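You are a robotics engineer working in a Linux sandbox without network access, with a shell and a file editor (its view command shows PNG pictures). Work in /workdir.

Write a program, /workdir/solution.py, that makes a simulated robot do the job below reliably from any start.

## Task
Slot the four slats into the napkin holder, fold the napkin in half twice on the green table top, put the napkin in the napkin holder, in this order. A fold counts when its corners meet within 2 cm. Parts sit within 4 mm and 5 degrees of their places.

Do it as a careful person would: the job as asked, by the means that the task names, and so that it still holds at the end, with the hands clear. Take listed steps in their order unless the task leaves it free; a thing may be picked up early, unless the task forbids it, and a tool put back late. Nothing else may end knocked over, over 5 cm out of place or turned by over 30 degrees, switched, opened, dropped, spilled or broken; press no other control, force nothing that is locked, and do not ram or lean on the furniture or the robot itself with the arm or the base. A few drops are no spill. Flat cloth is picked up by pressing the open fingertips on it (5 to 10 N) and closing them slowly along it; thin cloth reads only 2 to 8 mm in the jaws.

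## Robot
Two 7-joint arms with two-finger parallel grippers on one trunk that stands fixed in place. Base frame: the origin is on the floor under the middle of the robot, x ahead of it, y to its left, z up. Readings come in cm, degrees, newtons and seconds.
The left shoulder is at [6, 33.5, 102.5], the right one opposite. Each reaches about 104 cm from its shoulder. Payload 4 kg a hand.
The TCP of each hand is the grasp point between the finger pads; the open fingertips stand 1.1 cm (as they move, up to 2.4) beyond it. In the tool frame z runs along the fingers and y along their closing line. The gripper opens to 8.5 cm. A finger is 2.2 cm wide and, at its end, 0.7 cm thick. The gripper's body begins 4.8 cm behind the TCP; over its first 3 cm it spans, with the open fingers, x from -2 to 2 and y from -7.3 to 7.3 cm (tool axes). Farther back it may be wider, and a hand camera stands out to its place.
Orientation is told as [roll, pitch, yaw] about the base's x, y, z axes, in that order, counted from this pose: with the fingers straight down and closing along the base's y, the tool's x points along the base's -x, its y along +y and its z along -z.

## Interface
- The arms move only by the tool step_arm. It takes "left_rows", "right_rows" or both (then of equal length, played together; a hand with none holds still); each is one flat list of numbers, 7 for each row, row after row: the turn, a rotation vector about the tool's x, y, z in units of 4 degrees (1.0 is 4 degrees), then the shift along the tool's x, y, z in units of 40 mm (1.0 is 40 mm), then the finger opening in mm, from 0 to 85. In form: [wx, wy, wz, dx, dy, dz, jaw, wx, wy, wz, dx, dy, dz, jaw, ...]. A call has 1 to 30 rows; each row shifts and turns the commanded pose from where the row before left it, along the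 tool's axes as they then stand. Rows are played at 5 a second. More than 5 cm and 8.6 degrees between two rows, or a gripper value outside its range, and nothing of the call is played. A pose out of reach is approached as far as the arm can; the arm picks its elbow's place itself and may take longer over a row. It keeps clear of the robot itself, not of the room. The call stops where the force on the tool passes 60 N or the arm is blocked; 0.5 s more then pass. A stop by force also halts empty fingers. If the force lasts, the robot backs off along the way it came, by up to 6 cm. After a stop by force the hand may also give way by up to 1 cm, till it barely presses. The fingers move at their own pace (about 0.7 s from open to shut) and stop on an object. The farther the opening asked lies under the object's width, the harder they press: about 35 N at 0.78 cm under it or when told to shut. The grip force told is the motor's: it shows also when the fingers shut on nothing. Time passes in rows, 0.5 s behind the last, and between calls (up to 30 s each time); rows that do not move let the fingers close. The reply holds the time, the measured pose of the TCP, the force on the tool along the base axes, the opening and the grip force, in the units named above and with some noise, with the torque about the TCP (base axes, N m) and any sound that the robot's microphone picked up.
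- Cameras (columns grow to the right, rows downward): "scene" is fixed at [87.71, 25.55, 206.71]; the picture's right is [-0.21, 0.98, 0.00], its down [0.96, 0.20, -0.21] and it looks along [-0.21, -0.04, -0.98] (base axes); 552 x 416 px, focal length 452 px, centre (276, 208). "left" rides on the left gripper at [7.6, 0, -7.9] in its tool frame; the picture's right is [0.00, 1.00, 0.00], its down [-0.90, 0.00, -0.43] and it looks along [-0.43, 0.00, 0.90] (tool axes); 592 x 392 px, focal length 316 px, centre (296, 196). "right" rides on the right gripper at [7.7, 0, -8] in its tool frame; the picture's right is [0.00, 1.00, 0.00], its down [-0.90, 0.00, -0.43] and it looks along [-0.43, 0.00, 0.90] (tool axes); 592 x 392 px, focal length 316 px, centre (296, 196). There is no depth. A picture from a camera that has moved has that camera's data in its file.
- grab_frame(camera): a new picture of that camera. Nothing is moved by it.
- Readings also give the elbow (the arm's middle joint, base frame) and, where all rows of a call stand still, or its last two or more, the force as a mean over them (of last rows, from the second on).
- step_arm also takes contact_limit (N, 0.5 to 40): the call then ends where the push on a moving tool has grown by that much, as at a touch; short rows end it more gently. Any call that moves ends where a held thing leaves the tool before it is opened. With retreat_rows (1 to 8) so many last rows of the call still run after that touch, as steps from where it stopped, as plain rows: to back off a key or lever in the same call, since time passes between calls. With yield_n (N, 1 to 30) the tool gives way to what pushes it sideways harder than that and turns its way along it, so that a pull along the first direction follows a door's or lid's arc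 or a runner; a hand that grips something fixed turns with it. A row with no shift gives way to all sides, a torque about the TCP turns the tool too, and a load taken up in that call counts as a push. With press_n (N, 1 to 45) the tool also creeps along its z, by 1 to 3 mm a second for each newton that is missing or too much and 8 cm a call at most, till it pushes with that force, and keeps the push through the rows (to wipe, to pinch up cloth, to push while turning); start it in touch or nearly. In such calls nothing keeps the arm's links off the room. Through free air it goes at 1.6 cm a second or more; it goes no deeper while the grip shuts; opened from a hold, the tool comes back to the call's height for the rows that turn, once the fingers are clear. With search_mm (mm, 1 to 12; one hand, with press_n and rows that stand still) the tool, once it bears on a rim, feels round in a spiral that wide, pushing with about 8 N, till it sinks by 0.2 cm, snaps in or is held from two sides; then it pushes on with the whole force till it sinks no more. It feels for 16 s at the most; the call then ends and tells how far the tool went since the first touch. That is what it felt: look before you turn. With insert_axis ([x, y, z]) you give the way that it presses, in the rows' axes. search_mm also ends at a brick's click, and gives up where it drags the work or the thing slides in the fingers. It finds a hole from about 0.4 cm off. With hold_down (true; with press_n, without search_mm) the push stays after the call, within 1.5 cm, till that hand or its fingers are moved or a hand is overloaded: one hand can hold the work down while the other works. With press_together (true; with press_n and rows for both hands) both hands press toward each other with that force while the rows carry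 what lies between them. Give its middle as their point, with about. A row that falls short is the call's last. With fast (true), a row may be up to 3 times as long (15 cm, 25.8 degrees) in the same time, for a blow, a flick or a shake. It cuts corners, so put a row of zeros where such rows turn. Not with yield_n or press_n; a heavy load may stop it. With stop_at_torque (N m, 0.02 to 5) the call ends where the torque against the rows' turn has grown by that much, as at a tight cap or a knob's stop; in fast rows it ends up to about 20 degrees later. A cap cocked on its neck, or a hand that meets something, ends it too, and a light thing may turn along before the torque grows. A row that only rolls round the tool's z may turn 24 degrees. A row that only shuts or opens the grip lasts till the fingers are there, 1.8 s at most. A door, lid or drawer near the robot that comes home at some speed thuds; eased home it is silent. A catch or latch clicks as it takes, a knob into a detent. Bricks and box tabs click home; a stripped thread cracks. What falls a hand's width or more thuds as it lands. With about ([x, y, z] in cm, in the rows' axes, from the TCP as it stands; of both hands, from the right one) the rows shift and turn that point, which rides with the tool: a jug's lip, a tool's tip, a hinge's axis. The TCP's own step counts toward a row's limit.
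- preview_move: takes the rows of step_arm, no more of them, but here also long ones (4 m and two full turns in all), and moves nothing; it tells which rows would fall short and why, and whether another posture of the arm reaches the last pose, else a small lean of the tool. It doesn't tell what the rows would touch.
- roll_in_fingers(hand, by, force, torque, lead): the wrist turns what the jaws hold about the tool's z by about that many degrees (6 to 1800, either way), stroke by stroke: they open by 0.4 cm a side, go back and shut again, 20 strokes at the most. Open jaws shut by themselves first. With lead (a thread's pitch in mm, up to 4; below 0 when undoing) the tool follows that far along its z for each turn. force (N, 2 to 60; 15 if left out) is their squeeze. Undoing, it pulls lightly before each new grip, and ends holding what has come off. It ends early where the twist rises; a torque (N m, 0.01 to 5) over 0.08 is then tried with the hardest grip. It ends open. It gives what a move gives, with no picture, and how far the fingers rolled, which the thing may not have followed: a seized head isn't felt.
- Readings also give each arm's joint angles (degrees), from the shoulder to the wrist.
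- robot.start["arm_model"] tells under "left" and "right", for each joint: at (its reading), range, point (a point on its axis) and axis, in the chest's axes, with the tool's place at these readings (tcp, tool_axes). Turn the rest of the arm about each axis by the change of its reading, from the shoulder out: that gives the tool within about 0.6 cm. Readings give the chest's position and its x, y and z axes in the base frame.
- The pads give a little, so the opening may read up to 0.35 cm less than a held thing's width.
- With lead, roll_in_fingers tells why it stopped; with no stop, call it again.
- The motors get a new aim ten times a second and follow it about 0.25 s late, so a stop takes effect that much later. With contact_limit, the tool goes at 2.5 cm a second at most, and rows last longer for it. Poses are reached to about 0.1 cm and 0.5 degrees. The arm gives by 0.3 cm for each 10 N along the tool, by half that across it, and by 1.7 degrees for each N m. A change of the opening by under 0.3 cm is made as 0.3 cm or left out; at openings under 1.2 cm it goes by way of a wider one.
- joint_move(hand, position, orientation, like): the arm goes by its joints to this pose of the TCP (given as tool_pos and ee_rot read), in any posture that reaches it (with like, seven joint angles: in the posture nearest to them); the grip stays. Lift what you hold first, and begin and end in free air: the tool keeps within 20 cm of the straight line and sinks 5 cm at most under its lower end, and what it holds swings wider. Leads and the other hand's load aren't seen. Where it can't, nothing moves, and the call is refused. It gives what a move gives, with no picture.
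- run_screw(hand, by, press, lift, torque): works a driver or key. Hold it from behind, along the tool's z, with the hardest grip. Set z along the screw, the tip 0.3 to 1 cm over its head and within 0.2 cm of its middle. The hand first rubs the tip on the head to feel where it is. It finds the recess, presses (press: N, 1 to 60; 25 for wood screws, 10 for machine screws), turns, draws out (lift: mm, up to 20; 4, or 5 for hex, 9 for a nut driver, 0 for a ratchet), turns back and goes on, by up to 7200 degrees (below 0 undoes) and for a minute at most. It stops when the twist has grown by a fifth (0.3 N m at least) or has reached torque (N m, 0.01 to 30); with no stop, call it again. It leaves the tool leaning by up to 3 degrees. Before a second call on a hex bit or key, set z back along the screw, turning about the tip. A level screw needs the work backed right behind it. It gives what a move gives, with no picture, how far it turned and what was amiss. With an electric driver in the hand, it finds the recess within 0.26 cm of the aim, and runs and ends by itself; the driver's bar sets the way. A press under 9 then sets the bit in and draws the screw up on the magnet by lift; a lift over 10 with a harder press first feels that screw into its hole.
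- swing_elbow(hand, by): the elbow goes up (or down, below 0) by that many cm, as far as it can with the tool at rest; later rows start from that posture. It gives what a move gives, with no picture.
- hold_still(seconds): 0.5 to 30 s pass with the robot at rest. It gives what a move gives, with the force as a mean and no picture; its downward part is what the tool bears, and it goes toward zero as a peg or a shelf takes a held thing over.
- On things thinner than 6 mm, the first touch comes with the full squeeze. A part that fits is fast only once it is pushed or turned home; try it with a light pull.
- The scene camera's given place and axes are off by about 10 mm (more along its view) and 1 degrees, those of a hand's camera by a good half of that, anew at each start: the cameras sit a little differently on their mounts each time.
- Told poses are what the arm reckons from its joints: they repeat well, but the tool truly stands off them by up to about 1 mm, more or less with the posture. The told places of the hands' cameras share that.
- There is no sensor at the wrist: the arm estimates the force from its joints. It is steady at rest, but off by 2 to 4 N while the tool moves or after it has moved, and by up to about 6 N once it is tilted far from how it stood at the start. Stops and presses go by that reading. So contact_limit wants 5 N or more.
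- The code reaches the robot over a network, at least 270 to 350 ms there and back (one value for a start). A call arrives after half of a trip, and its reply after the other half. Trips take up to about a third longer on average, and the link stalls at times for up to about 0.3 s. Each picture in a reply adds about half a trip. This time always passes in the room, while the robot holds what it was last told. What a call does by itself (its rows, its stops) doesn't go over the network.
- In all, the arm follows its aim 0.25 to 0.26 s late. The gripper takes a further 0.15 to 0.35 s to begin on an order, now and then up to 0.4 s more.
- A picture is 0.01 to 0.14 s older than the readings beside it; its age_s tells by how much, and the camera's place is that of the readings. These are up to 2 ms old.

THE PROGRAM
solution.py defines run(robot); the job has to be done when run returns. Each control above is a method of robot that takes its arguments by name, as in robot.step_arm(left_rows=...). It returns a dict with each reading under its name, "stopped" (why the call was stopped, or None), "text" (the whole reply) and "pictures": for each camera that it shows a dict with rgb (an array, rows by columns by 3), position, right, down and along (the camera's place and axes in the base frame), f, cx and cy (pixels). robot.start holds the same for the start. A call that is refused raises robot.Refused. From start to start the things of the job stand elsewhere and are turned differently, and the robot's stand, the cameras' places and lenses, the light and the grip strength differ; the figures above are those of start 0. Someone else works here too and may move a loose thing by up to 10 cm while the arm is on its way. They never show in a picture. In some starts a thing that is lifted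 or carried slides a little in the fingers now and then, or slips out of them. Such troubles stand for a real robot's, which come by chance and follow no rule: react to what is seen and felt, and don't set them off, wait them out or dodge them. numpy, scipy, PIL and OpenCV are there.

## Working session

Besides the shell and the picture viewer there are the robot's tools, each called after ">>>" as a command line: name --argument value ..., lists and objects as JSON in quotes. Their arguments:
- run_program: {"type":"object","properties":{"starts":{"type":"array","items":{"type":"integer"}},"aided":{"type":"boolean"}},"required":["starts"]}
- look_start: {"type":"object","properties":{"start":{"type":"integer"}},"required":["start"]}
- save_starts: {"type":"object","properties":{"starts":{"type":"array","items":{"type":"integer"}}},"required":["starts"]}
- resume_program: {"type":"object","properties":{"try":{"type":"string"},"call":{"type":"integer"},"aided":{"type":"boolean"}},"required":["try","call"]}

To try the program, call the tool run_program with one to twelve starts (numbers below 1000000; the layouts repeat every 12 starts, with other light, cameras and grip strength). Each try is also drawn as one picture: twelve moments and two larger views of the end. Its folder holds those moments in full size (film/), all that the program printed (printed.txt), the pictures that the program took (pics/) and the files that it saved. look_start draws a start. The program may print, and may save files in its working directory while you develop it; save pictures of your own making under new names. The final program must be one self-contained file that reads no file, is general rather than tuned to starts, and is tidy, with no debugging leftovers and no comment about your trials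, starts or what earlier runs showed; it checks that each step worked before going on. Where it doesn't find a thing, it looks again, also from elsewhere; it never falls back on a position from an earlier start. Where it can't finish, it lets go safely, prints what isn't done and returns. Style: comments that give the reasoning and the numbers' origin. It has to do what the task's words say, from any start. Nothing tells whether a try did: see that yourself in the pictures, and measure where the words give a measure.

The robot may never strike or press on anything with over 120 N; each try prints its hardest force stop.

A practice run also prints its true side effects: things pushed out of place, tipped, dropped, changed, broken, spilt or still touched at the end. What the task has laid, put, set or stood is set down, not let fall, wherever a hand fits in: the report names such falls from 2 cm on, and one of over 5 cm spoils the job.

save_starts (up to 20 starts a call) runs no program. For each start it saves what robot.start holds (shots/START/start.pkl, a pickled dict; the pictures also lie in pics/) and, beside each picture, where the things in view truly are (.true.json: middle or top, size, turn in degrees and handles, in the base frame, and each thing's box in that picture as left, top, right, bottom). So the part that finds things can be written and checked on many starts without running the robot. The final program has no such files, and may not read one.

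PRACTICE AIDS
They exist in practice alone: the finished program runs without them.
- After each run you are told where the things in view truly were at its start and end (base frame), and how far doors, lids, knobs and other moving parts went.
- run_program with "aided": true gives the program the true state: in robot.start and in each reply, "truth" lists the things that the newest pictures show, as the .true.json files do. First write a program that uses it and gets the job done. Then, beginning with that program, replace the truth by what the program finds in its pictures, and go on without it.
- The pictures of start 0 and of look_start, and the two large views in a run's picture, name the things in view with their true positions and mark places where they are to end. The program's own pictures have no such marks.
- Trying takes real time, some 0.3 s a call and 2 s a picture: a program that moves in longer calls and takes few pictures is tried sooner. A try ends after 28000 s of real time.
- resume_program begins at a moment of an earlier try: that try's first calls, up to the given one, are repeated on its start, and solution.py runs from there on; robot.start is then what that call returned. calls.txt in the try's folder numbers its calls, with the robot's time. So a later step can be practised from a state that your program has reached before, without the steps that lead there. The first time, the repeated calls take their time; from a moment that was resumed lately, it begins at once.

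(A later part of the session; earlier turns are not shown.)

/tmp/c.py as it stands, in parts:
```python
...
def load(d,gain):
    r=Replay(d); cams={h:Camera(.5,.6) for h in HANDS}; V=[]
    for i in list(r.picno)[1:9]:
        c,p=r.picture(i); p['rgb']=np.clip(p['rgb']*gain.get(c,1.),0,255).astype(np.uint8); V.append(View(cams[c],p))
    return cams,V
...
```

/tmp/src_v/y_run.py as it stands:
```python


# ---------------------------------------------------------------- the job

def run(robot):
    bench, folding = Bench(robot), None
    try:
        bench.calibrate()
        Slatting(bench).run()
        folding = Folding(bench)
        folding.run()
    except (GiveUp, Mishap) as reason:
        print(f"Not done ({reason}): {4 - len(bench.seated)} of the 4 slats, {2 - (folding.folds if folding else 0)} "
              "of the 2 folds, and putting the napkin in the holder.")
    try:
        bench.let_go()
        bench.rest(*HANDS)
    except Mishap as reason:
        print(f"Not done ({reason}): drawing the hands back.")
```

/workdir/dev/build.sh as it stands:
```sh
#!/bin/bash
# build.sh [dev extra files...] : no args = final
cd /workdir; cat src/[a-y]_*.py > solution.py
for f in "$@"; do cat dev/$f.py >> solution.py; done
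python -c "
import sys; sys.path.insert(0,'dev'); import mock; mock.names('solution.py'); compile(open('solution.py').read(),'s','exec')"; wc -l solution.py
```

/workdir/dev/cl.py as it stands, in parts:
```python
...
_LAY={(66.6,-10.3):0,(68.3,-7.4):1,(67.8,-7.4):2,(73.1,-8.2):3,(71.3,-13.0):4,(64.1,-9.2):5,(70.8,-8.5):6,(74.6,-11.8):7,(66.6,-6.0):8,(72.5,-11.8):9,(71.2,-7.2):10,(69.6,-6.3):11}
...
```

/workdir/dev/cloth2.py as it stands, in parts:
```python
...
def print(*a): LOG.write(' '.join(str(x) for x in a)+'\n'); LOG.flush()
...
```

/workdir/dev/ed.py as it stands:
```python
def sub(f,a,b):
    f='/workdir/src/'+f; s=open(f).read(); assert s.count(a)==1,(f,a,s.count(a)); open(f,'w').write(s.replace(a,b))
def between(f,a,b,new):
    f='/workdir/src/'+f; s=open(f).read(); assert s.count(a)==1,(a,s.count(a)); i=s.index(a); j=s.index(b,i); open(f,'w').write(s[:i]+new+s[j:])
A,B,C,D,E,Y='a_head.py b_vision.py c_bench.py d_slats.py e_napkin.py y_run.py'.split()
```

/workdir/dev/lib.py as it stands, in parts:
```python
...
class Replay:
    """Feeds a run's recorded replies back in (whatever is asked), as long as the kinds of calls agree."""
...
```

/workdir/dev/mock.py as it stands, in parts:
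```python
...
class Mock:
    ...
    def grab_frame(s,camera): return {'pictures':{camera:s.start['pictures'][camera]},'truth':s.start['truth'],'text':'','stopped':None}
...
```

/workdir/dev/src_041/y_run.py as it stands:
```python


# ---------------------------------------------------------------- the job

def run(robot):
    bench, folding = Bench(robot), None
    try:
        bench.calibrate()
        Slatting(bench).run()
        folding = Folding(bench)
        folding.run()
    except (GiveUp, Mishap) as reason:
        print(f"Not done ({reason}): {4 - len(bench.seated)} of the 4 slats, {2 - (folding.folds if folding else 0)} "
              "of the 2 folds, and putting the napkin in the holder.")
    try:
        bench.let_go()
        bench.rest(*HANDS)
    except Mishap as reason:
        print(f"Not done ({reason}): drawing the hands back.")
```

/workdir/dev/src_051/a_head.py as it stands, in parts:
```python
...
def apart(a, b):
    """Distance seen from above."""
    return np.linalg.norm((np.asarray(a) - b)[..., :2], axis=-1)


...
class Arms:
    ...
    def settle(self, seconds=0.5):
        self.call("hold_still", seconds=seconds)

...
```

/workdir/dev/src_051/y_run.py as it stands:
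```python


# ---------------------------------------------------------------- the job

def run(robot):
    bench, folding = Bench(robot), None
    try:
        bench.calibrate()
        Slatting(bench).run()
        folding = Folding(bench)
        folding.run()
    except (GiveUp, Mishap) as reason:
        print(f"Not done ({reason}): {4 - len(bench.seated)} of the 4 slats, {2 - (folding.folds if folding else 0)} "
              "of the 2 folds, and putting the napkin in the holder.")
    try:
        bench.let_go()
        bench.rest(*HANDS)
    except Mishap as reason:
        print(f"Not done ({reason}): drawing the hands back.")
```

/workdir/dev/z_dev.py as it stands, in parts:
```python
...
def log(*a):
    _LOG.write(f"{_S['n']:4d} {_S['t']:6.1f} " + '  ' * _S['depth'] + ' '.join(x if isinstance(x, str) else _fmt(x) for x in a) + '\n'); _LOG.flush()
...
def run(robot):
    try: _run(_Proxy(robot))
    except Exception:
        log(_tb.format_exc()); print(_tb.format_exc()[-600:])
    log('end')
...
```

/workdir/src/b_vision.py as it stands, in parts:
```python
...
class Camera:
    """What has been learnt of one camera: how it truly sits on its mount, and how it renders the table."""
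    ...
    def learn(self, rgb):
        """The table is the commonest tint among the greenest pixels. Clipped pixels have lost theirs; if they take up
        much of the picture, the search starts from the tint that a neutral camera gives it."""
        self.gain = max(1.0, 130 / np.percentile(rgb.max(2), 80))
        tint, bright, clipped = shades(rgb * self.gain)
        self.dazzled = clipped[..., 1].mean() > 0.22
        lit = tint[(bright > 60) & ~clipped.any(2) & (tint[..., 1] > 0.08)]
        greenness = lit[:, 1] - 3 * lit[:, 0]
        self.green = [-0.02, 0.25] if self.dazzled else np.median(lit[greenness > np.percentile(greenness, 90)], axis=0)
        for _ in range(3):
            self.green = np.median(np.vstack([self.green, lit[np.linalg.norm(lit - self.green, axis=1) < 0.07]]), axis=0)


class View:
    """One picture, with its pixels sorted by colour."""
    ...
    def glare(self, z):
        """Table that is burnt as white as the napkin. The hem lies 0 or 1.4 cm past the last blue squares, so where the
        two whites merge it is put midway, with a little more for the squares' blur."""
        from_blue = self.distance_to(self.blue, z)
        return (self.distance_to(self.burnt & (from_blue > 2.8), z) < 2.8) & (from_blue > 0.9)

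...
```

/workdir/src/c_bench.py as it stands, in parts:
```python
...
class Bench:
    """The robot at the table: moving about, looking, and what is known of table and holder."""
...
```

View /workdir/z.png

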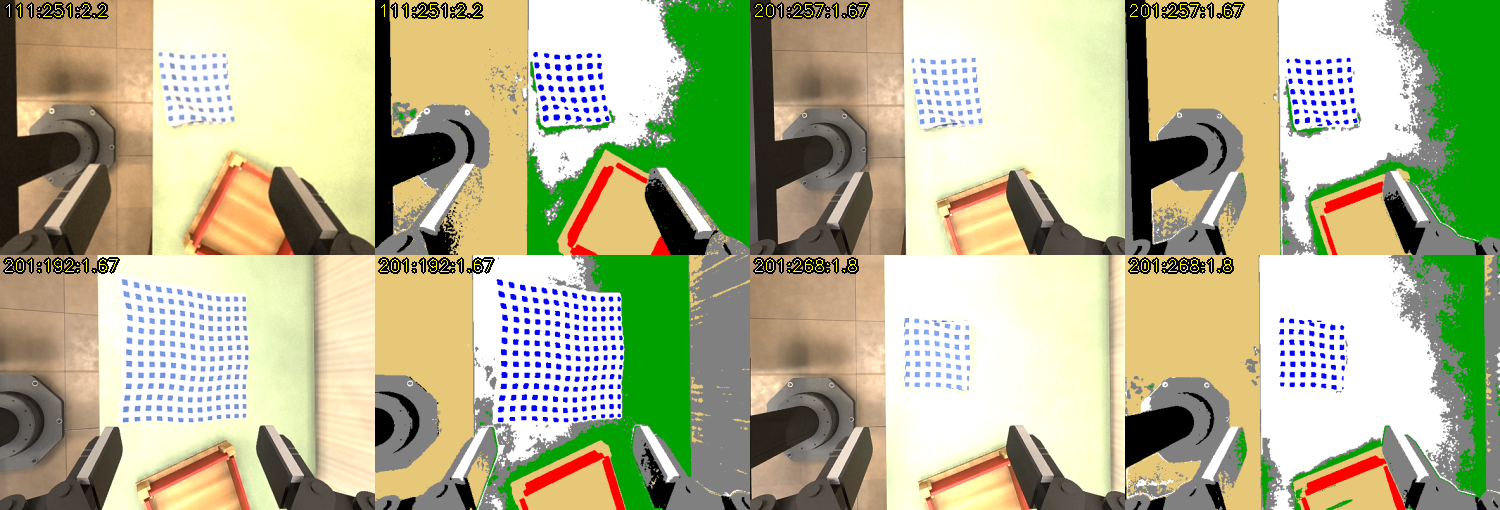

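```bash
cd /workdir; export OMP_NUM_THREADS=1 OPENBLAS_NUM_THREADS=1; cat > /tmp/ed4.py <<'E'
exec(open('/workdir/dev/ed.py').read())
sub(B,'''        """Table that is burnt as white as the napkin. The hem lies 0 or 1.4 cm past the last blue squares, so where the
        two whites merge it is put midway, with a little more for the squares' blur."""''','''        """Table that is burnt as white as the napkin, or is within a hand's width of such. The hem lies 0 or 1.4 cm
        past the last blue squares, so there it is put midway, with a little more for the squares' blur."""''')
sub(B,"(from_blue > 2.8), z) < 2.8)","(from_blue > 2.8), z) < 8)")
E
python /tmp/ed4.py; cat > /tmp/same.py <<'E'
"""replays with the present source; compares the rows sent with those recorded"""
exec(open('/workdir/dev/lib.py').read())
import io,contextlib
class C(Replay):
    def __getattr__(s,name):
        g=Replay.__getattr__(s,name)
        def h(**k):
            r=g(**k); old=s.R[s.i][1]
            for key in k:
                if key.endswith('_rows') and key in old:
                    a,b=(np.reshape(x,(-1,7))[:,3:6].sum(0)*4 for x in (k[key],old[key])); s.dev.append((round(float(np.abs(a-b).max()),2),s.i))
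            return r
        return h
for d in sys.argv[1:]:
    R=C(d); R.dev=[]
    try: run(R)
    except (Replay.End,KeyError): pass
    print(d,R.i+1,len(R.R),sorted(R.dev)[-3:],flush=True)
E
python /tmp/same.py 051_start{111,123,124,171,18} > /tmp/g1.txt 2>&1 & python /tmp/same.py 051_start{184,201,218,227,246} > /tmp/g2.txt 2>&1; wait; cat /tmp/g1.txt /tmp/g2.txt; cat dev/var.py; sed -n 1,60p dev/z_dev.py
```

```text
051_start111 294 294 [(0.0, 289), (0.0, 290), (0.0, 293)]
051_start123 326 326 [(0.14, 55), (0.19, 46), (0.27, 53)]
051_start124 300 300 [(0.0, 295), (0.0, 296), (0.0, 299)]
051_start171 330 330 [(0.0, 325), (0.0, 326), (0.0, 329)]
051_start18 301 301 [(0.0, 296), (0.0, 297), (0.0, 300)]
051_start184 299 299 [(0.0, 294), (0.0, 295), (0.0, 298)]
051_start201 300 300 [(0.0, 295), (0.0, 296), (0.0, 299)]
051_start218 301 301 [(0.2, 95), (0.37, 4), (0.94, 72)]
051_start227 294 294 [(0.0, 289), (0.0, 290), (0.0, 293)]
051_start246 296 296 [(0.0, 291), (0.0, 292), (0.0, 295)]
SLATS = True
PEEK = False
VARIANT = {}

# ================= DEV ONLY
import pickle as _pk, time as _tm, traceback as _tb, functools as _ft, os as _os
_LOG = open('log.txt', 'w'); _REC = open('rec.pkl', 'wb'); _S = {'n': 0, 't': 0, 'depth': 0, 'truth': None}
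def _fmt(x):
    if isinstance(x, Holder): return f"H{x.place.round(2).tolist()} y{azimuth_of(x.axes[:,0]):.2f} s{None if x.support is None else x.support.round(2).tolist()}"
    if isinstance(x, Slat): return f"S{x.place.round(2).tolist()} y{azimuth_of(x.axes[:,0]):.1f} p{math.degrees(math.asin(np.clip(x.axes[2,0],-1,1))):.1f} r{math.degrees(math.atan2(x.axes[2,1],x.axes[2,2])):.1f} s{None if x.support is None else x.support.round(2).tolist()}"
    if isinstance(x, Grip): return f"G{x.place.round(2).tolist()}{split_axes(x.axes).round(1).tolist()}"
    if isinstance(x, View): return 'view'
    if isinstance(x, np.ndarray): return str(x.round(2).tolist()) if x.size <= 24 else f'arr{x.shape}'
    if isinstance(x, (float, np.floating)): return f'{x:.2f}'
    if isinstance(x, dict): return '{' + ', '.join(f'{k}:{_fmt(v)}' for k, v in x.items()) + '}'
    if isinstance(x, (list, tuple)): return '[' + ', '.join(map(_fmt, x[:6])) + (f' ..{len(x)}' if len(x) > 6 else '') + ']'
    if hasattr(x, 'brief'): return x.brief()
    return str(x)[:90] if not str(x).startswith('<') else type(x).__name__
def log(*a):
    _LOG.write(f"{_S['n']:4d} {_S['t']:6.1f} " + '  ' * _S['depth'] + ' '.join(x if isinstance(x, str) else _fmt(x) for x in a) + '\n'); _LOG.flush()
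def _trace(owner, *names):
    for name in names:
        f = owner[name] if isinstance(owner, dict) else getattr(owner, name)
        def make(f, name):
            def g(*a, **k):
                args = a if isinstance(owner, dict) else a[1:]
                log('>', name, *args, *([k] if k else [])); _S['depth'] += 1; t = _tm.process_time()
                try: r = f(*a, **k)
                finally: _S['depth'] -= 1
                if r is not None or _tm.process_time() - t > 1: log('<', name, r, f'cpu{_tm.process_time()-t:.1f}')
                return r
            return g
        if isinstance(owner, dict): owner[name] = make(f, name)
        else: setattr(owner, name, make(f, name))
def _init(s, *a):
    Exception.__init__(s, *a); log('!!', type(s).__name__, *a, [f'{f.name}:{f.lineno}' for f in _tb.extract_stack()[:-1] if f.name != 'g'][-4:])
Mishap.__init__ = GiveUp.__init__ = _init
_fit = fit
def fit(thing, views, freedom, *a, **k):
    r = _fit(thing, views, freedom, *a, **k)
    who = _tb.extract_stack()[-2].name
    if who in ('close_on', 'seat', 'calibrate', 'inspect_holder'): log('fit', r, 'd', thing.local(r.place))
    return r
def _truth(T):
    out = []
    for t in T:
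        if t['name'] == 'napkin': out.append(f"N{t['own_corners']} top{t['top_z']}")
        elif 'centre' in t and t['name'] in ('side slat', 'napkin holder', 'slotted block') and _S.get('all', 1): out.append(f"{t['name'][:2]}{t['centre']}{t['yaw']}/{t['tilt']}")
    return ' '.join(out).replace(', ', ',')
class _Proxy:
    def __init__(s, robot):
        s._r = robot; s.Refused = robot.Refused
        s.start = robot.start; s._rec('start', {}, robot.start)
    def _rec(s, name, k, r):
        q = dict(r); q['pictures'] = {c: dict(p, rgb=cv2.imencode('.png', np.asarray(p['rgb']))[1] if name == 'start' else None) for c, p in (r.get('pictures') or {}).items()}
        _pk.dump((name, k, q), _REC); _REC.flush()
        if r.get('truth'): _S['truth'] = r['truth']
    def __getattr__(s, name):
        f = getattr(s._r, name)
        def g(**k):
            r = f(**k); _S['n'] += 1; _S['t'] = r.get('time', _S['t']); s._rec(name, k, r)
            if name == 'grab_frame': log('pic', k['camera'], _truth(r.get('truth') or []))
            elif name == 'step_arm':
```

```bash
cd /workdir; sed -n 60,140p dev/z_dev.py | cut -c1-220; head -12 dev/var2.py | cut -c1-200
```

```text
            elif name == 'step_arm':
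                hs = [h for h in HANDS if h + '_rows' in k]
                def pose(h):
                    R = Rotation.from_euler('xyz', r[h + '_ee_rot'], degrees=True).as_matrix() @ np.diag([-1., 1, -1])
                    return f"{h[0]}{r[h+'_tool_pos']}{split_axes(R).round().astype(int).tolist()} F{r[h+'_contact_force']} w{r[h+'_width']} j{np.round(r[h+'_joint angles'][4:]).astype(int).tolist()}".replace(', ', ',')
                extra = [l for l in r['text'].split('\n') if 'stops so far' not in l and not l.startswith(('time', 'left_', 'right_', 'chest', 'left joints', 'right joints'))]
                log('mv', len(k[hs[0] + '_rows']) // 7, *[pose(h) for h in hs], *[f'{a}={v}' for a, v in k.items() if 'rows' not in a], *[('## ' + l[:200]) for l in extra if l.strip()])
            elif name != 'hold_still': log('@@', name, k, r['text'][:0])
            return r
        return g
_trace(globals(), 'find_slats')
_trace(Bench, 'search_holder', 'calibrate', 'inspect_holder')
_trace(Slatting, 'loose_spots', 'handle', 'take', 'close_on', 'carry', 'seat', 'stand', 'turn_up', 'shift', 'let_go', 'set_down')
_run = run
def run(robot):
    try: _run(_Proxy(robot))
    except Exception:
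        log(_tb.format_exc()); print(_tb.format_exc()[-600:])
    log('end')
_fmt0 = _fmt
def _fmt(x):
    if isinstance(x, Hold): return f"<{x.hand} {_fmt(x.grip)} {_fmt(x.slat)} o{x.opening}>"
    return _fmt0(x)
SLATS = True
PEEK = False
VARIANT = {}
FAULTS = {0: ('holder', 1, 0, 9, 2), 7: ('holder', 1, 0, 8), 1: ('holder', 2, -90, 9, 1), 2: ('late', -90, 6), 3: ('rack', 1, 20, 9), 4: ('rack', 2, -100, 6),
          5: ('napkin', 1, 8, 3, 15), 6: ('scoop', 2, 7, 3, 20), 8: ('ride', 3.2), 9: ('lose', 1, 'right'), 10: ('corners', 1), 11: ('corners', 2)}
```

```bash
cd /workdir; grep -n -B6 -A6 "variant" dev/cl.py | cut -c1-200 | head -50
```

```text
27-_LAY={(66.6,-10.3):0,(68.3,-7.4):1,(67.8,-7.4):2,(73.1,-8.2):3,(71.3,-13.0):4,(64.1,-9.2):5,(70.8,-8.5):6,(74.6,-11.8):7,(66.6,-6.0):8,(72.5,-11.8):9,(71.2,-7.2):10,(69.6,-6.3):11}
28-_cal = Bench.calibrate
29-def _cal2(bench):
30-    _cal(bench)
31-    L = _S['L'] = min(_LAY.items(), key=lambda e: apart(bench.holder.place[:2], e[0]))[1]
32-    for k, v in VARIANT.get(L, {}).items(): setattr(Folding, k, v)
33:    log('variant', L, VARIANT.get(L))
34-Bench.calibrate = _cal2
35-_sr = Slatting.run
36-Slatting.run = lambda s: _sr(s) if SLATS else s.bench.inspect_holder() and None
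37-_st = still_there
38-def still_there(thing, view, hidden):
39-    p, _, _, c = find_edges(view, thing, 8, hidden); log('still', len(p), c); return _st(thing, view, hidden)
```

```bash
cd /workdir; cat > dev/daz.py <<'E'

# ---- DEV: artificial exposure
_T = {0: {'left': 340}, 1: {'left': 290}, 2: {'right': 340}, 3: {'right': 280}, 5: {'left': 250}, 6: {'left': 228, 'right': 228}, 7: {'scene': 240},
      9: {'scene': 70}, 10: {'left': 70, 'right': 70}, 11: {'scene': 265}}
_G = {}
def _look(self, camera):
    if camera != 'scene': self.arms.settle()
    p = self.robot.grab_frame(camera=camera)['pictures'][camera]
    if camera not in _G:
        c = [t for t in self.robot.start['truth'] if t['name'] == 'napkin holder'][0]['centre']
        T = _T.get(min(_LAY.items(), key=lambda e: apart(c[:2], e[0]))[1], {}).get(camera)
        v = View(Camera(1, 1), p); _G[camera] = float(T / np.median(np.asarray(p['rgb'])[..., 1][v.green])) if T else 1.0
        log('gain', camera, T, _G[camera])
    v = View(self.cameras[camera], dict(p, rgb=np.clip(np.asarray(p['rgb']) * _G[camera], 0, 255).astype(np.uint8)))
    if not hasattr(v.camera, 'told'): v.camera.told = 1; log('camera', camera, v.camera.green, v.camera.gain, v.camera.dazzled)
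    return v
Bench.look = _look
E
dev/build.sh z_dev var cl daz; awk 'length>120{print FILENAME": "FNR}' src/*.py; python - <<'E'
import json
for s in (108,109,110,135,160,113,114,115,164,117,118,119):
    T=json.load(open(f'/workdir/shots/{s}/pics/000_scene.true.json'))['things']; print(s,s%12,[t.get('centre') for t in T if t['name']=='napkin holder'])
E
```

```text
UNDEFINED _F in _brief
1931 solution.py
src/b_vision.py: 56
108 0 [[66.6, -10.3, 76.1], None]
109 1 [[68.3, -7.5, 76.1], None]
110 2 [[67.8, -7.4, 76.1], None]
135 3 [[73.1, -8.2, 76.1], None]
160 4 [[71.3, -12.9, 76.1], None]
113 5 [[64.1, -9.2, 76.1], None]
114 6 [[70.8, -8.5, 76.1], None]
115 7 [[74.6, -11.8, 76.1], None]
164 8 [[66.6, -6.0, 76.1], None]
117 9 [[72.5, -11.8, 76.1], None]
118 10 [[71.2, -7.2, 76.1], None]
119 11 [[69.6, -6.3, 76.1], None]
```

```bash
cd /workdir; grep -n "_F\b" dev/cl.py | cut -c1-160; python - <<'E'
exec(open('/workdir/dev/ed.py').read())
sub(B,'''            self.green = np.median(np.vstack([self.green, lit[np.linalg.norm(lit - self.green, axis=1) < 0.07]]), axis=0)
''','''            near = lit[np.linalg.norm(lit - self.green, axis=1) < 0.07]
            self.green = np.median(np.vstack([self.green, near]), axis=0)
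''')
E
dev/build.sh z_dev var cl daz; awk 'length>120{print FILENAME": "FNR}' src/*.py
```

```text
3:    return f"O m{_F.rim.world(s.middle)[:2].round(1).tolist()} s{s.sides.round(1).tolist()} t{s.turn:.1f} f{s.fullness:.2f} c{_F.rim.world(s.corners)[:, :2].r
7:    global _F; _F = s; _S['all'] = 0; _fi(s, b)
UNDEFINED _F in _brief
1932 solution.py
```

>>> run_program --starts '[108,109,110,135,160,113,114,115,164,117,118,119]' --aided true

```text
start 108: the program ran to its end; ended at 1874 s after 844 calls; force stops 0; side effects: none; picture: runs/052_start108/film.png
truly, at the start (base frame, cm): napkin holder middle [66.6, -10.3, 76.1], turned -163.0 degrees; side slat middle [60.0, 56.8, 76.6], turned -126.0 degrees; side slat middle [62.8, 54.8, 76.6], turned -126.0 degrees; side slat middle [65.5, 52.7, 76.6], turned -126.0 degrees; side slat middle [68.3, 50.7, 76.6], turned -126.0 degrees; napkin middle [67.0, 25.1, 74.0], its own corners [[50.9, 42.4, 74.1], [50.0, 10.2, 74.1], [82.2, 8.5, 74.1], [83.2, 40.8, 74.1]], 100% lying open; green table top top [79.8, 25.0, 74.0], turned -90.0 degrees; napkin holder top [66.6, -10.3, 75.0], turned -163.0 degrees; slotted block middle [64.2, 53.8, 74.9], turned -126.0 degrees
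truly, at the end (base frame, cm): napkin holder middle [66.5, -10.2, 76.1], turned -164.0 degrees; side slat middle [65.4, 10.7, 76.1], turned -170.0 degrees; side slat middle [56.5, -13.1, 77.0], turned 106.0 degrees; side slat middle [65.5, 52.7, 76.6], turned -126.0 degrees; side slat middle [65.5, 18.2, 76.1], turned -171.0 degrees; napkin middle [67.2, 25.1, 74.0], its own corners [[50.9, 42.2, 74.1], [50.4, 9.9, 74.1], [82.4, 8.6, 74.1], [83.2, 40.9, 74.1]], 100% lying open; green table top top [79.8, 25.0, 74.0], turned -90.0 degrees; napkin holder top [66.5, -10.2, 75.0], turned -164.0 degrees; blue cased muffin middle [48.3, -61.5, 77.1], turned -129.0 degrees; slotted block middle [64.2, 53.8, 74.9], turned -126.0 degrees; muffin board middle [60.3, -69.5, 74.4], turned -90.0 degrees
Not done (the slat is no longer where it was): 3 of the 4 slats, 2 of the 2 folds, and putting the napkin in the holder.

start 109: the program ran to its end; ended at 661 s after 298 calls; force stops 0; side effects: none; picture: runs/052_start109/film.png
truly, at the start (base frame, cm): napkin holder middle [68.3, -7.5, 76.1], turned 18.0 degrees; side slat middle [57.0, 60.3, 76.6], turned -104.0 degrees; side slat middle [60.3, 59.5, 76.6], turned -104.0 degrees; side slat middle [63.7, 58.7, 76.6], turned -104.0 degrees; side slat middle [67.0, 57.9, 76.6], turned -104.0 degrees; napkin middle [74.6, 28.7, 74.0], its own corners [[58.4, 45.8, 74.1], [57.7, 13.6, 74.1], [90.0, 12.2, 74.1], [90.7, 44.6, 74.1]], 100% lying open; green table top top [79.8, 30.0, 74.0], turned -90.0 degrees; napkin holder top [68.3, -7.5, 75.0], turned 18.0 degrees; slotted block middle [62.0, 59.1, 74.9], turned -104.0 degrees
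truly, at the end (base frame, cm): napkin holder middle [68.1, -7.5, 76.1], turned 18.0 degrees; side slat middle [78.0, -4.2, 77.0], turned -72.0 degrees; side slat middle [64.9, 2.4, 77.0], turned 18.0 degrees; side slat middle [58.2, -10.8, 77.0], turned 108.0 degrees; side slat middle [71.4, -17.4, 77.0], turned -162.0 degrees; napkin middle [61.6, 29.0, 73.7], its own corners [[48.7, 44.3, 68.4], [48.3, 12.3, 70.9], [78.3, 14.1, 74.1], [75.7, 46.4, 74.1]], 96% lying open; green table top top [79.8, 30.0, 74.0], turned -90.0 degrees; napkin holder top [68.1, -7.5, 75.0], turned 18.0 degrees; blue cased muffin middle [48.3, -56.5, 77.1], turned -129.0 degrees; red cased muffin middle [48.3, -64.5, 77.1], turned 106.0 degrees; green cased muffin middle [56.3, -56.5, 77.1], turned 12.0 degrees; blue cased muffin middle [56.3, -64.5, 77.1], turned -113.0 degrees; green cased muffin middle [64.3, -56.5, 77.1], turned -160.0 degrees; slotted block middle [61.8, 59.1, 74.9], turned -105.0 degrees; muffin board middle [60.3, -64.5, 74.4], turned -90.0 degrees; red cased muffin middle [64.3, -64.5, 77.1], turned 90.0 degrees
Not done (the napkin does not lie flat and square): 0 of the 4 slats, 2 of the 2 folds, and putting the napkin in the holder.

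start 110: the program ran to its end; ended at 1182 s after 509 calls; force stops 0; side effects: none; picture: runs/052_start110/film.png
truly, at the start (base frame, cm): napkin holder middle [67.8, -7.4, 76.1], turned 89.0 degrees; side slat middle [63.6, 58.1, 76.6], turned -122.0 degrees; side slat middle [66.5, 56.3, 76.6], turned -122.0 degrees; side slat middle [69.4, 54.5, 76.6], turned -122.0 degrees; side slat middle [72.3, 52.7, 76.6], turned -122.0 degrees; napkin middle [76.3, 25.7, 74.0], its own corners [[60.6, 43.4, 74.1], [58.9, 11.1, 74.1], [91.1, 8.8, 74.1], [92.9, 41.1, 74.1]], 100% lying open; green table top top [79.8, 25.0, 74.0], turned -90.0 degrees; napkin holder top [67.8, -7.4, 75.0], turned 89.0 degrees; slotted block middle [68.0, 55.4, 74.9], turned -122.0 degrees
truly, at the end (base frame, cm): napkin holder middle [67.8, -7.4, 76.1], turned 89.0 degrees; side slat middle [68.0, 3.0, 77.0], turned 179.0 degrees; side slat middle [57.4, -7.3, 77.0], turned 89.0 degrees; side slat middle [67.6, -17.9, 77.0], turned 179.0 degrees; side slat middle [78.2, -7.6, 77.0], turned -91.0 degrees; napkin middle [67.0, -7.3, 75.4], its own corners [[59.1, -14.6, 75.1], [59.5, -15.0, 75.3], [59.6, -15.5, 75.3], [59.2, -14.0, 75.1]], 27% lying open; green table top top [79.8, 25.0, 74.0], turned -90.0 degrees; napkin holder top [67.8, -7.4, 75.0], turned 89.0 degrees; blue cased muffin middle [48.3, -61.5, 77.1], turned -129.0 degrees; red cased muffin middle [48.3, -69.5, 77.1], turned 106.0 degrees; green cased muffin middle [56.3, -61.5, 77.1], turned 12.0 degrees; blue cased muffin middle [56.3, -69.5, 77.1], turned -113.0 degrees; green cased muffin middle [64.3, -61.5, 77.1], turned -160.0 degrees; muffin board middle [60.3, -69.5, 74.4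], turned -90.0 degrees; red cased muffin middle [64.3, -69.5, 77.1], turned 90.0 degrees; slotted block middle [67.9, 55.5, 74.9], turned -122.0 degrees

start 135: the program ran to its end; ended at 732 s after 324 calls; force stops 0; side effects: none; picture: runs/052_start135/film.png
truly, at the start (base frame, cm): napkin holder middle [73.1, -8.2, 76.1], turned 153.0 degrees; side slat middle [64.3, 61.3, 76.6], turned -123.0 degrees; side slat middle [67.1, 59.5, 76.6], turned -123.0 degrees; side slat middle [70.0, 57.6, 76.6], turned -123.0 degrees; side slat middle [72.9, 55.8, 76.6], turned -123.0 degrees; napkin middle [70.3, 25.0, 74.0], its own corners [[53.8, 41.9, 74.1], [53.6, 9.5, 74.1], [85.9, 8.7, 74.1], [86.1, 41.0, 74.1]], 100% lying open; green table top top [79.8, 25.0, 74.0], turned -90.0 degrees; napkin holder top [73.1, -8.2, 75.0], turned 153.0 degrees; slotted block middle [68.6, 58.6, 74.9], turned -123.0 degrees
truly, at the end (base frame, cm): napkin holder middle [72.8, -8.0, 76.1], turned 151.0 degrees; side slat middle [63.7, -2.9, 77.0], turned 61.0 degrees; side slat middle [67.7, -17.1, 77.0], turned 151.0 degrees; side slat middle [77.8, 1.1, 77.0], turned 151.0 degrees; side slat middle [81.9, -13.0, 77.0], turned -119.0 degrees; napkin middle [72.2, -7.8, 75.4], its own corners [[61.7, -10.9, 75.2], [62.3, -10.3, 75.3], [61.9, -11.1, 75.3], [61.9, -10.5, 75.1]], 27% lying open; green table top top [79.8, 25.0, 74.0], turned -90.0 degrees; napkin holder top [72.8, -8.0, 75.0], turned 151.0 degrees; blue cased muffin middle [48.3, -61.5, 77.1], turned -129.0 degrees; red cased muffin middle [48.3, -69.5, 77.1], turned 106.0 degrees; green cased muffin middle [56.3, -61.5, 77.1], turned 12.0 degrees; blue cased muffin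 middle [56.3, -69.5, 77.1], turned -113.0 degrees; green cased muffin middle [64.3, -61.5, 77.1], turned -160.0 degrees; muffin board middle [60.3, -69.5, 74.4], turned -90.0 degrees; red cased muffin middle [64.3, -69.5, 77.1], turned 90.0 degrees; slotted block middle [68.6, 58.5, 74.9], turned -123.0 degrees

start 160: the program ran to its end; ended at 695 s after 294 calls; force stops 0; side effects: none; picture: runs/052_start160/film.png
truly, at the start (base frame, cm): napkin holder middle [71.3, -12.9, 76.1], turned -146.0 degrees; side slat middle [58.3, 53.5, 76.6], turned -100.0 degrees; side slat middle [61.7, 52.9, 76.6], turned -100.0 degrees; side slat middle [65.0, 52.3, 76.6], turned -100.0 degrees; side slat middle [68.3, 51.7, 76.6], turned -100.0 degrees; napkin middle [74.4, 24.8, 74.0], its own corners [[56.8, 40.5, 74.1], [58.9, 8.2, 74.1], [91.1, 9.6, 74.1], [89.1, 41.9, 74.1]], 100% lying open; green table top top [79.8, 25.0, 74.0], turned -90.0 degrees; napkin holder top [71.3, -12.9, 75.0], turned -146.0 degrees; slotted block middle [63.3, 52.6, 74.9], turned -100.0 degrees
truly, at the end (base frame, cm): napkin holder middle [70.9, -13.1, 76.1], turned -146.0 degrees; side slat middle [79.5, -7.3, 77.0], turned -56.0 degrees; side slat middle [65.0, -4.6, 77.0], turned 34.0 degrees; side slat middle [62.3, -19.0, 77.0], turned -56.0 degrees; side slat middle [76.8, -21.7, 77.0], turned -146.0 degrees; napkin middle [70.6, -13.3, 75.4], its own corners [[68.1, -23.8, 75.2], [68.4, -23.5, 75.3], [68.7, -24.1, 75.4], [68.0, -23.4, 75.1]], 27% lying open; green table top top [79.8, 25.0, 74.0], turned -90.0 degrees; napkin holder top [70.9, -13.1, 75.0], turned -146.0 degrees; blue cased muffin middle [48.3, -61.5, 77.1], turned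 -129.0 degrees; slotted block middle [63.2, 52.6, 74.9], turned -100.0 degrees; muffin board middle [60.3, -69.5, 74.4], turned -90.0 degrees

start 113: the program ran to its end; ended at 654 s after 303 calls; force stops 0; side effects: none; picture: runs/052_start113/film.png
truly, at the start (base frame, cm): napkin holder middle [64.1, -9.2, 76.1], turned 2.0 degrees; side slat middle [57.2, 52.8, 76.6], turned -73.0 degrees; side slat middle [60.4, 53.8, 76.6], turned -73.0 degrees; side slat middle [63.7, 54.8, 76.6], turned -73.0 degrees; side slat middle [66.9, 55.8, 76.6], turned -73.0 degrees; napkin middle [70.3, 24.9, 74.0], its own corners [[53.8, 41.9, 74.1], [53.6, 9.5, 74.1], [85.9, 8.6, 74.1], [86.2, 41.0, 74.1]], 100% lying open; green table top top [79.8, 25.0, 74.0], turned -90.0 degrees; napkin holder top [64.1, -9.2, 75.0], turned 2.0 degrees; slotted block middle [62.1, 54.3, 74.9], turned -73.0 degrees
truly, at the end (base frame, cm): napkin holder middle [64.1, -9.0, 76.1], turned 3.0 degrees; side slat middle [63.6, 1.4, 77.0], turned -177.0 degrees; side slat middle [53.7, -9.5, 77.0], turned 93.0 degrees; side slat middle [64.6, -19.4, 77.0], turned -177.0 degrees; side slat middle [74.5, -8.5, 77.0], turned 93.0 degrees; napkin middle [61.3, 24.5, 73.7], its own corners [[48.4, 40.1, 68.3], [48.4, 8.0, 70.3], [77.7, 9.4, 74.1], [75.5, 41.7, 74.1]], 94% lying open; green table top top [79.8, 25.0, 74.0], turned -90.0 degrees; napkin holder top [64.1, -9.0, 75.0], turned 3.0 degrees; blue cased muffin middle [48.3, -61.5, 77.1], turned -129.0 degrees; red cased muffin middle [48.3, -69.5, 77.1], turned 106.0 degrees; green cased muffin middle [56.3, -61.5, 77.1], turned 12.0 degrees; blue cased muffin middle [56.3, -69.5, 77.1], turned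 -113.0 degrees; slotted block middle [62.0, 54.3, 74.9], turned -73.0 degrees; green cased muffin middle [64.3, -61.5, 77.1], turned -160.0 degrees; muffin board middle [60.3, -69.5, 74.4], turned -90.0 degrees; red cased muffin middle [64.3, -69.5, 77.1], turned 90.0 degrees
Not done (the napkin does not lie flat and square): 0 of the 4 slats, 2 of the 2 folds, and putting the napkin in the holder.

start 114: the program ran to its end; ended at 680 s after 295 calls; force stops 0; side effects: none; picture: runs/052_start114/film.png
truly, at the start (base frame, cm): napkin holder middle [70.8, -8.5, 76.1], turned 118.0 degrees; side slat middle [59.0, 52.9, 76.6], turned -70.0 degrees; side slat middle [62.2, 54.0, 76.6], turned -70.0 degrees; side slat middle [65.4, 55.1, 76.6], turned -70.0 degrees; side slat middle [68.6, 56.3, 76.6], turned -70.0 degrees; napkin middle [70.3, 25.0, 74.0], its own corners [[53.8, 41.9, 74.1], [53.6, 9.5, 74.1], [85.9, 8.7, 74.1], [86.1, 41.0, 74.1]], 100% lying open; green table top top [79.8, 25.0, 74.0], turned -90.0 degrees; napkin holder top [70.8, -8.5, 75.0], turned 118.0 degrees; slotted block middle [63.8, 54.6, 74.9], turned -70.0 degrees
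truly, at the end (base frame, cm): napkin holder middle [70.6, -8.5, 76.1], turned 118.0 degrees; side slat middle [79.7, -3.7, 77.0], turned 118.0 degrees; side slat middle [65.7, 0.6, 77.0], turned -152.0 degrees; side slat middle [61.4, -13.5, 77.0], turned 118.0 degrees; side slat middle [75.5, -17.7, 77.0], turned -152.0 degrees; napkin middle [70.7, -10.0, 75.9], its own corners [[67.1, -19.4, 75.1], [66.9, -18.8, 75.4], [66.8, -18.7, 75.7], [67.0, -18.7, 75.1]], 24% lying open; green table top top [79.8, 25.0, 74.0], turned -90.0 degrees; napkin holder top [70.6, -8.5, 75.0], turned 118.0 degrees; blue cased muffin middle [48.3, -61.5, 77.1], turned -129.0 degrees; red cased muffin middle [48.3, -69.5, 77.1], turned 106.0 degrees; green cased muffin middle [56.3, -61.5, 77.1], turned 12.0 degrees; blue cased muffin middle [56.3, -69.5, 77.1], turned -113.0 degrees; green cased muffin middle [64.3, -61.5, 77.1], turned -160.0 degrees; slotted block middle [63.8, 54.6, 74.9], turned -70.0 degrees; muffin board middle [60.3, -69.5, 74.4], turned -90.0 degrees; red cased muffin middle [64.3, -69.5, 77.1], turned 90.0 degrees

start 115: the program ran to its end; ended at 847 s after 358 calls; force stops 0; side effects: none; picture: runs/052_start115/film.png
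truly, at the start (base frame, cm): napkin holder middle [74.6, -11.8, 76.1], turned 75.0 degrees; side slat middle [63.4, 54.5, 76.6], turned -97.0 degrees; side slat middle [66.8, 54.1, 76.6], turned -97.0 degrees; side slat middle [70.2, 53.7, 76.6], turned -97.0 degrees; side slat middle [73.6, 53.3, 76.6], turned -97.0 degrees; napkin middle [67.2, 26.1, 74.0], its own corners [[51.0, 43.2, 74.1], [50.3, 11.0, 74.1], [82.6, 9.6, 74.1], [83.3, 42.0, 74.1]], 100% lying open; green table top top [79.8, 25.0, 74.0], turned -90.0 degrees; napkin holder top [74.6, -11.8, 75.0], turned 75.0 degrees; slotted block middle [68.5, 53.9, 74.9], turned -97.0 degrees
truly, at the end (base frame, cm): napkin holder middle [74.5, -12.2, 76.1], turned 75.0 degrees; side slat middle [77.3, -2.1, 77.0], turned -15.0 degrees; side slat middle [64.5, -9.5, 77.0], turned 75.0 degrees; side slat middle [71.8, -22.2, 77.0], turned 165.0 degrees; side slat middle [84.6, -15.0, 77.0], turned -105.0 degrees; napkin middle [74.0, -12.0, 75.4], its own corners [[64.4, -16.9, 75.2], [64.7, -17.1, 75.2], [64.6, -17.7, 75.3], [64.7, -16.6, 75.1]], 27% lying open; green table top top [79.8, 25.0, 74.0], turned -90.0 degrees; napkin holder top [74.5, -12.2, 75.0], turned 75.0 degrees; blue cased muffin middle [48.3, -61.5, 77.1], turned -129.0 degrees; green cased muffin middle [56.3, -61.5, 77.1], turned 12.0 degrees; green cased muffin middle [64.3, -61.5, 77.1], turned -160.0 degrees; muffin board middle [60.3, -69.5, 74.4], turned -90.0 degrees; slotted block middle [68.4, 53.9, 74.9], turned -97.0 degrees; blue cased muffin middle [72.3, -61.5, 77.1], turned -176.0 degrees

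start 164: the program ran to its end; ended at 815 s after 373 calls; force stops 0; side effects: none; picture: runs/052_start164/film.png
truly, at the start (base frame, cm): napkin holder middle [66.6, -6.0, 76.1], turned -89.0 degrees; side slat middle [64.2, 56.7, 76.6], turned -113.0 degrees; side slat middle [67.4, 55.3, 76.6], turned -113.0 degrees; side slat middle [70.5, 54.0, 76.6], turned -113.0 degrees; side slat middle [73.6, 52.7, 76.6], turned -113.0 degrees; napkin middle [74.4, 24.8, 74.0], its own corners [[57.2, 40.8, 74.1], [58.5, 8.6, 74.1], [90.8, 9.3, 74.1], [89.4, 41.5, 74.1]], 100% lying open; green table top top [79.8, 25.0, 74.0], turned -90.0 degrees; napkin holder top [66.6, -6.0, 75.0], turned -89.0 degrees; slotted block middle [68.9, 54.7, 74.9], turned -113.0 degrees
truly, at the end (base frame, cm): napkin holder middle [66.7, -6.1, 76.1], turned -89.0 degrees; side slat middle [66.5, 4.3, 77.0], turned -179.0 degrees; side slat middle [56.3, -6.4, 77.0], turned 91.0 degrees; side slat middle [67.0, -16.6, 77.0], turned -179.0 degrees; side slat middle [77.1, -5.8, 77.0], turned 91.0 degrees; napkin middle [62.4, 26.3, 75.3], its own corners [[58.9, 27.9, 75.9], [59.4, 25.5, 76.6], [59.6, 20.6, 76.5], [57.5, 22.1, 74.7]], 16% lying open; green table top top [79.8, 25.0, 74.0], turned -90.0 degrees; napkin holder top [66.7, -6.1, 75.0], turned -89.0 degrees; blue cased muffin middle [48.3, -61.5, 77.1], turned -129.0 degrees; red cased muffin middle [48.3, -69.5, 77.1], turned 106.0 degrees; green cased muffin middle [56.3, -61.5, 77.1], turned 12.0 degrees; blue cased muffin middle [56.3, -69.5, 77.1], turned -113.0 degrees; green cased muffin middle [64.3, -61.5, 77.1], turned -160.0 degrees; muffin board middle [60.3, -69.5, 74.4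], turned -90.0 degrees; red cased muffin middle [64.3, -69.5, 77.1], turned 90.0 degrees; slotted block middle [68.9, 54.7, 74.9], turned -113.0 degrees
Not done (the napkin does not lie flat and square): 0 of the 4 slats, 0 of the 2 folds, and putting the napkin in the holder.

start 117: the program ran to its end; ended at 712 s after 299 calls; force stops 0; side effects: none; picture: runs/052_start117/film.png
truly, at the start (base frame, cm): napkin holder middle [72.5, -11.8, 76.1], turned -162.0 degrees; side slat middle [57.8, 57.2, 76.6], turned -74.0 degrees; side slat middle [61.1, 58.1, 76.6], turned -74.0 degrees; side slat middle [64.4, 59.1, 76.6], turned -74.0 degrees; side slat middle [67.6, 60.0, 76.6], turned -74.0 degrees; napkin middle [70.3, 25.0, 74.0], its own corners [[53.8, 41.9, 74.1], [53.6, 9.5, 74.1], [85.9, 8.7, 74.1], [86.1, 41.0, 74.1]], 100% lying open; green table top top [79.8, 25.0, 74.0], turned -90.0 degrees; napkin holder top [72.5, -11.8, 75.0], turned -162.0 degrees; slotted block middle [62.7, 58.6, 74.9], turned -74.0 degrees
truly, at the end (base frame, cm): napkin holder middle [72.1, -11.7, 76.1], turned -162.0 degrees; side slat middle [69.0, -1.9, 77.0], turned -162.0 degrees; side slat middle [62.3, -15.0, 77.0], turned 108.0 degrees; side slat middle [82.0, -8.5, 77.0], turned 108.0 degrees; side slat middle [75.4, -21.6, 77.0], turned -162.0 degrees; napkin middle [71.5, -12.3, 75.4], its own corners [[66.5, -22.0, 75.1], [66.6, -21.5, 75.3], [66.7, -21.9, 75.4], [66.4, -21.5, 75.1]], 27% lying open; green table top top [79.8, 25.0, 74.0], turned -90.0 degrees; napkin holder top [72.1, -11.7, 75.0], turned -162.0 degrees; blue cased muffin middle [48.3, -61.5, 77.1], turned -129.0 degrees; red cased muffin middle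 [48.3, -69.5, 77.1], turned 106.0 degrees; green cased muffin middle [56.3, -61.5, 77.1], turned 12.0 degrees; blue cased muffin middle [56.3, -69.5, 77.1], turned -113.0 degrees; green cased muffin middle [64.3, -61.5, 77.1], turned -160.0 degrees; slotted block middle [62.6, 58.6, 74.9], turned -74.0 degrees; muffin board middle [60.3, -69.5, 74.4], turned -90.0 degrees; red cased muffin middle [64.3, -69.5, 77.1], turned 90.0 degrees

start 118: the program ran to its end; ended at 698 s after 294 calls; force stops 0; side effects: none; picture: runs/052_start118/film.png
truly, at the start (base frame, cm): napkin holder middle [71.2, -7.2, 76.1], turned 72.0 degrees; side slat middle [60.5, 61.6, 76.6], turned -117.0 degrees; side slat middle [63.5, 60.0, 76.6], turned -117.0 degrees; side slat middle [66.6, 58.4, 76.6], turned -117.0 degrees; side slat middle [69.6, 56.9, 76.6], turned -117.0 degrees; napkin middle [73.5, 23.0, 74.0], its own corners [[57.3, 40.1, 74.1], [56.6, 7.9, 74.1], [88.9, 6.5, 74.1], [89.6, 38.9, 74.1]], 100% lying open; green table top top [79.8, 25.0, 74.0], turned -90.0 degrees; napkin holder top [71.2, -7.2, 75.0], turned 72.0 degrees; slotted block middle [65.1, 59.2, 74.9], turned -117.0 degrees
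truly, at the end (base frame, cm): napkin holder middle [71.0, -7.3, 76.1], turned 70.0 degrees; side slat middle [61.3, -3.8, 77.0], turned 70.0 degrees; side slat middle [67.6, -17.1, 77.0], turned 161.0 degrees; side slat middle [74.6, 2.5, 77.0], turned 160.0 degrees; side slat middle [80.9, -10.8, 77.0], turned -109.0 degrees; napkin middle [70.5, -7.8, 75.4], its own corners [[60.6, -12.4, 75.1], [60.7, -12.0, 75.4], [60.9, -12.3, 75.4], [61.1, -11.9, 75.1]], 27% lying open; green table top top [79.8, 25.0, 74.0], turned -90.0 degrees; napkin holder top [71.0, -7.3, 75.0], turned 70.0 degrees; blue cased muffin middle [48.3, -61.5, 77.1], turned -129.0 degrees; green cased muffin middle [56.3, -61.5, 77.1], turned 12.0 degrees; green cased muffin middle [64.3, -61.5, 77.1], turned -160.0 degrees; muffin board middle [60.3, -69.5, 74.4], turned -90.0 degrees; slotted block middle [65.0, 59.2, 74.9], turned -118.0 degrees; blue cased muffin middle [72.3, -61.5, 77.1], turned -176.0 degrees

start 119: the program ran to its end; ended at 778 s after 358 calls; force stops 1, the hardest at 60 N; side effects: none; picture: runs/052_start119/film.png
truly, at the start (base frame, cm): napkin holder middle [69.6, -6.3, 76.1], turned -95.0 degrees; side slat middle [59.1, 57.8, 76.6], turned -88.0 degrees; side slat middle [62.4, 58.0, 76.6], turned -88.0 degrees; side slat middle [65.8, 58.1, 76.6], turned -88.0 degrees; side slat middle [69.2, 58.2, 76.6], turned -88.0 degrees; napkin middle [70.3, 25.0, 74.0], its own corners [[53.8, 41.9, 74.1], [53.6, 9.5, 74.1], [85.9, 8.7, 74.1], [86.1, 41.0, 74.1]], 100% lying open; green table top top [79.8, 25.0, 74.0], turned -90.0 degrees; napkin holder top [69.6, -6.3, 75.0], turned -95.0 degrees; slotted block middle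 [64.1, 58.0, 74.9], turned -88.0 degrees
truly, at the end (base frame, cm): napkin holder middle [69.5, -6.4, 76.1], turned -96.0 degrees; side slat middle [59.2, -5.4, 77.0], turned 84.0 degrees; side slat middle [68.5, -16.7, 77.0], turned 175.0 degrees; side slat middle [70.5, 4.0, 77.0], turned 174.0 degrees; side slat middle [79.9, -7.4, 77.0], turned -96.0 degrees; napkin middle [83.1, 28.8, 74.3], its own corners [[65.7, 35.0, 74.1], [67.2, 22.0, 74.1], [96.6, 12.7, 74.1], [95.3, 45.0, 74.1]], 80% lying open; green table top top [79.8, 25.0, 74.0], turned -90.0 degrees; napkin holder top [69.5, -6.4, 75.0], turned -96.0 degrees; blue cased muffin middle [48.3, -61.5, 77.1], turned -129.0 degrees; red cased muffin middle [48.3, -69.5, 77.1], turned 106.0 degrees; green cased muffin middle [56.3, -61.5, 77.1], turned 12.0 degrees; blue cased muffin middle [56.3, -69.5, 77.1], turned -113.0 degrees; green cased muffin middle [64.3, -61.5, 77.1], turned -160.0 degrees; slotted block middle [64.0, 58.0, 74.9], turned -88.0 degrees; muffin board middle [60.3, -69.5, 74.4], turned -90.0 degrees; red cased muffin middle [64.3, -69.5, 77.1], turned 90.0 degrees
Not done (the napkin does not lie flat and square): 0 of the 4 slats, 2 of the 2 folds, and putting the napkin in the holder.
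```

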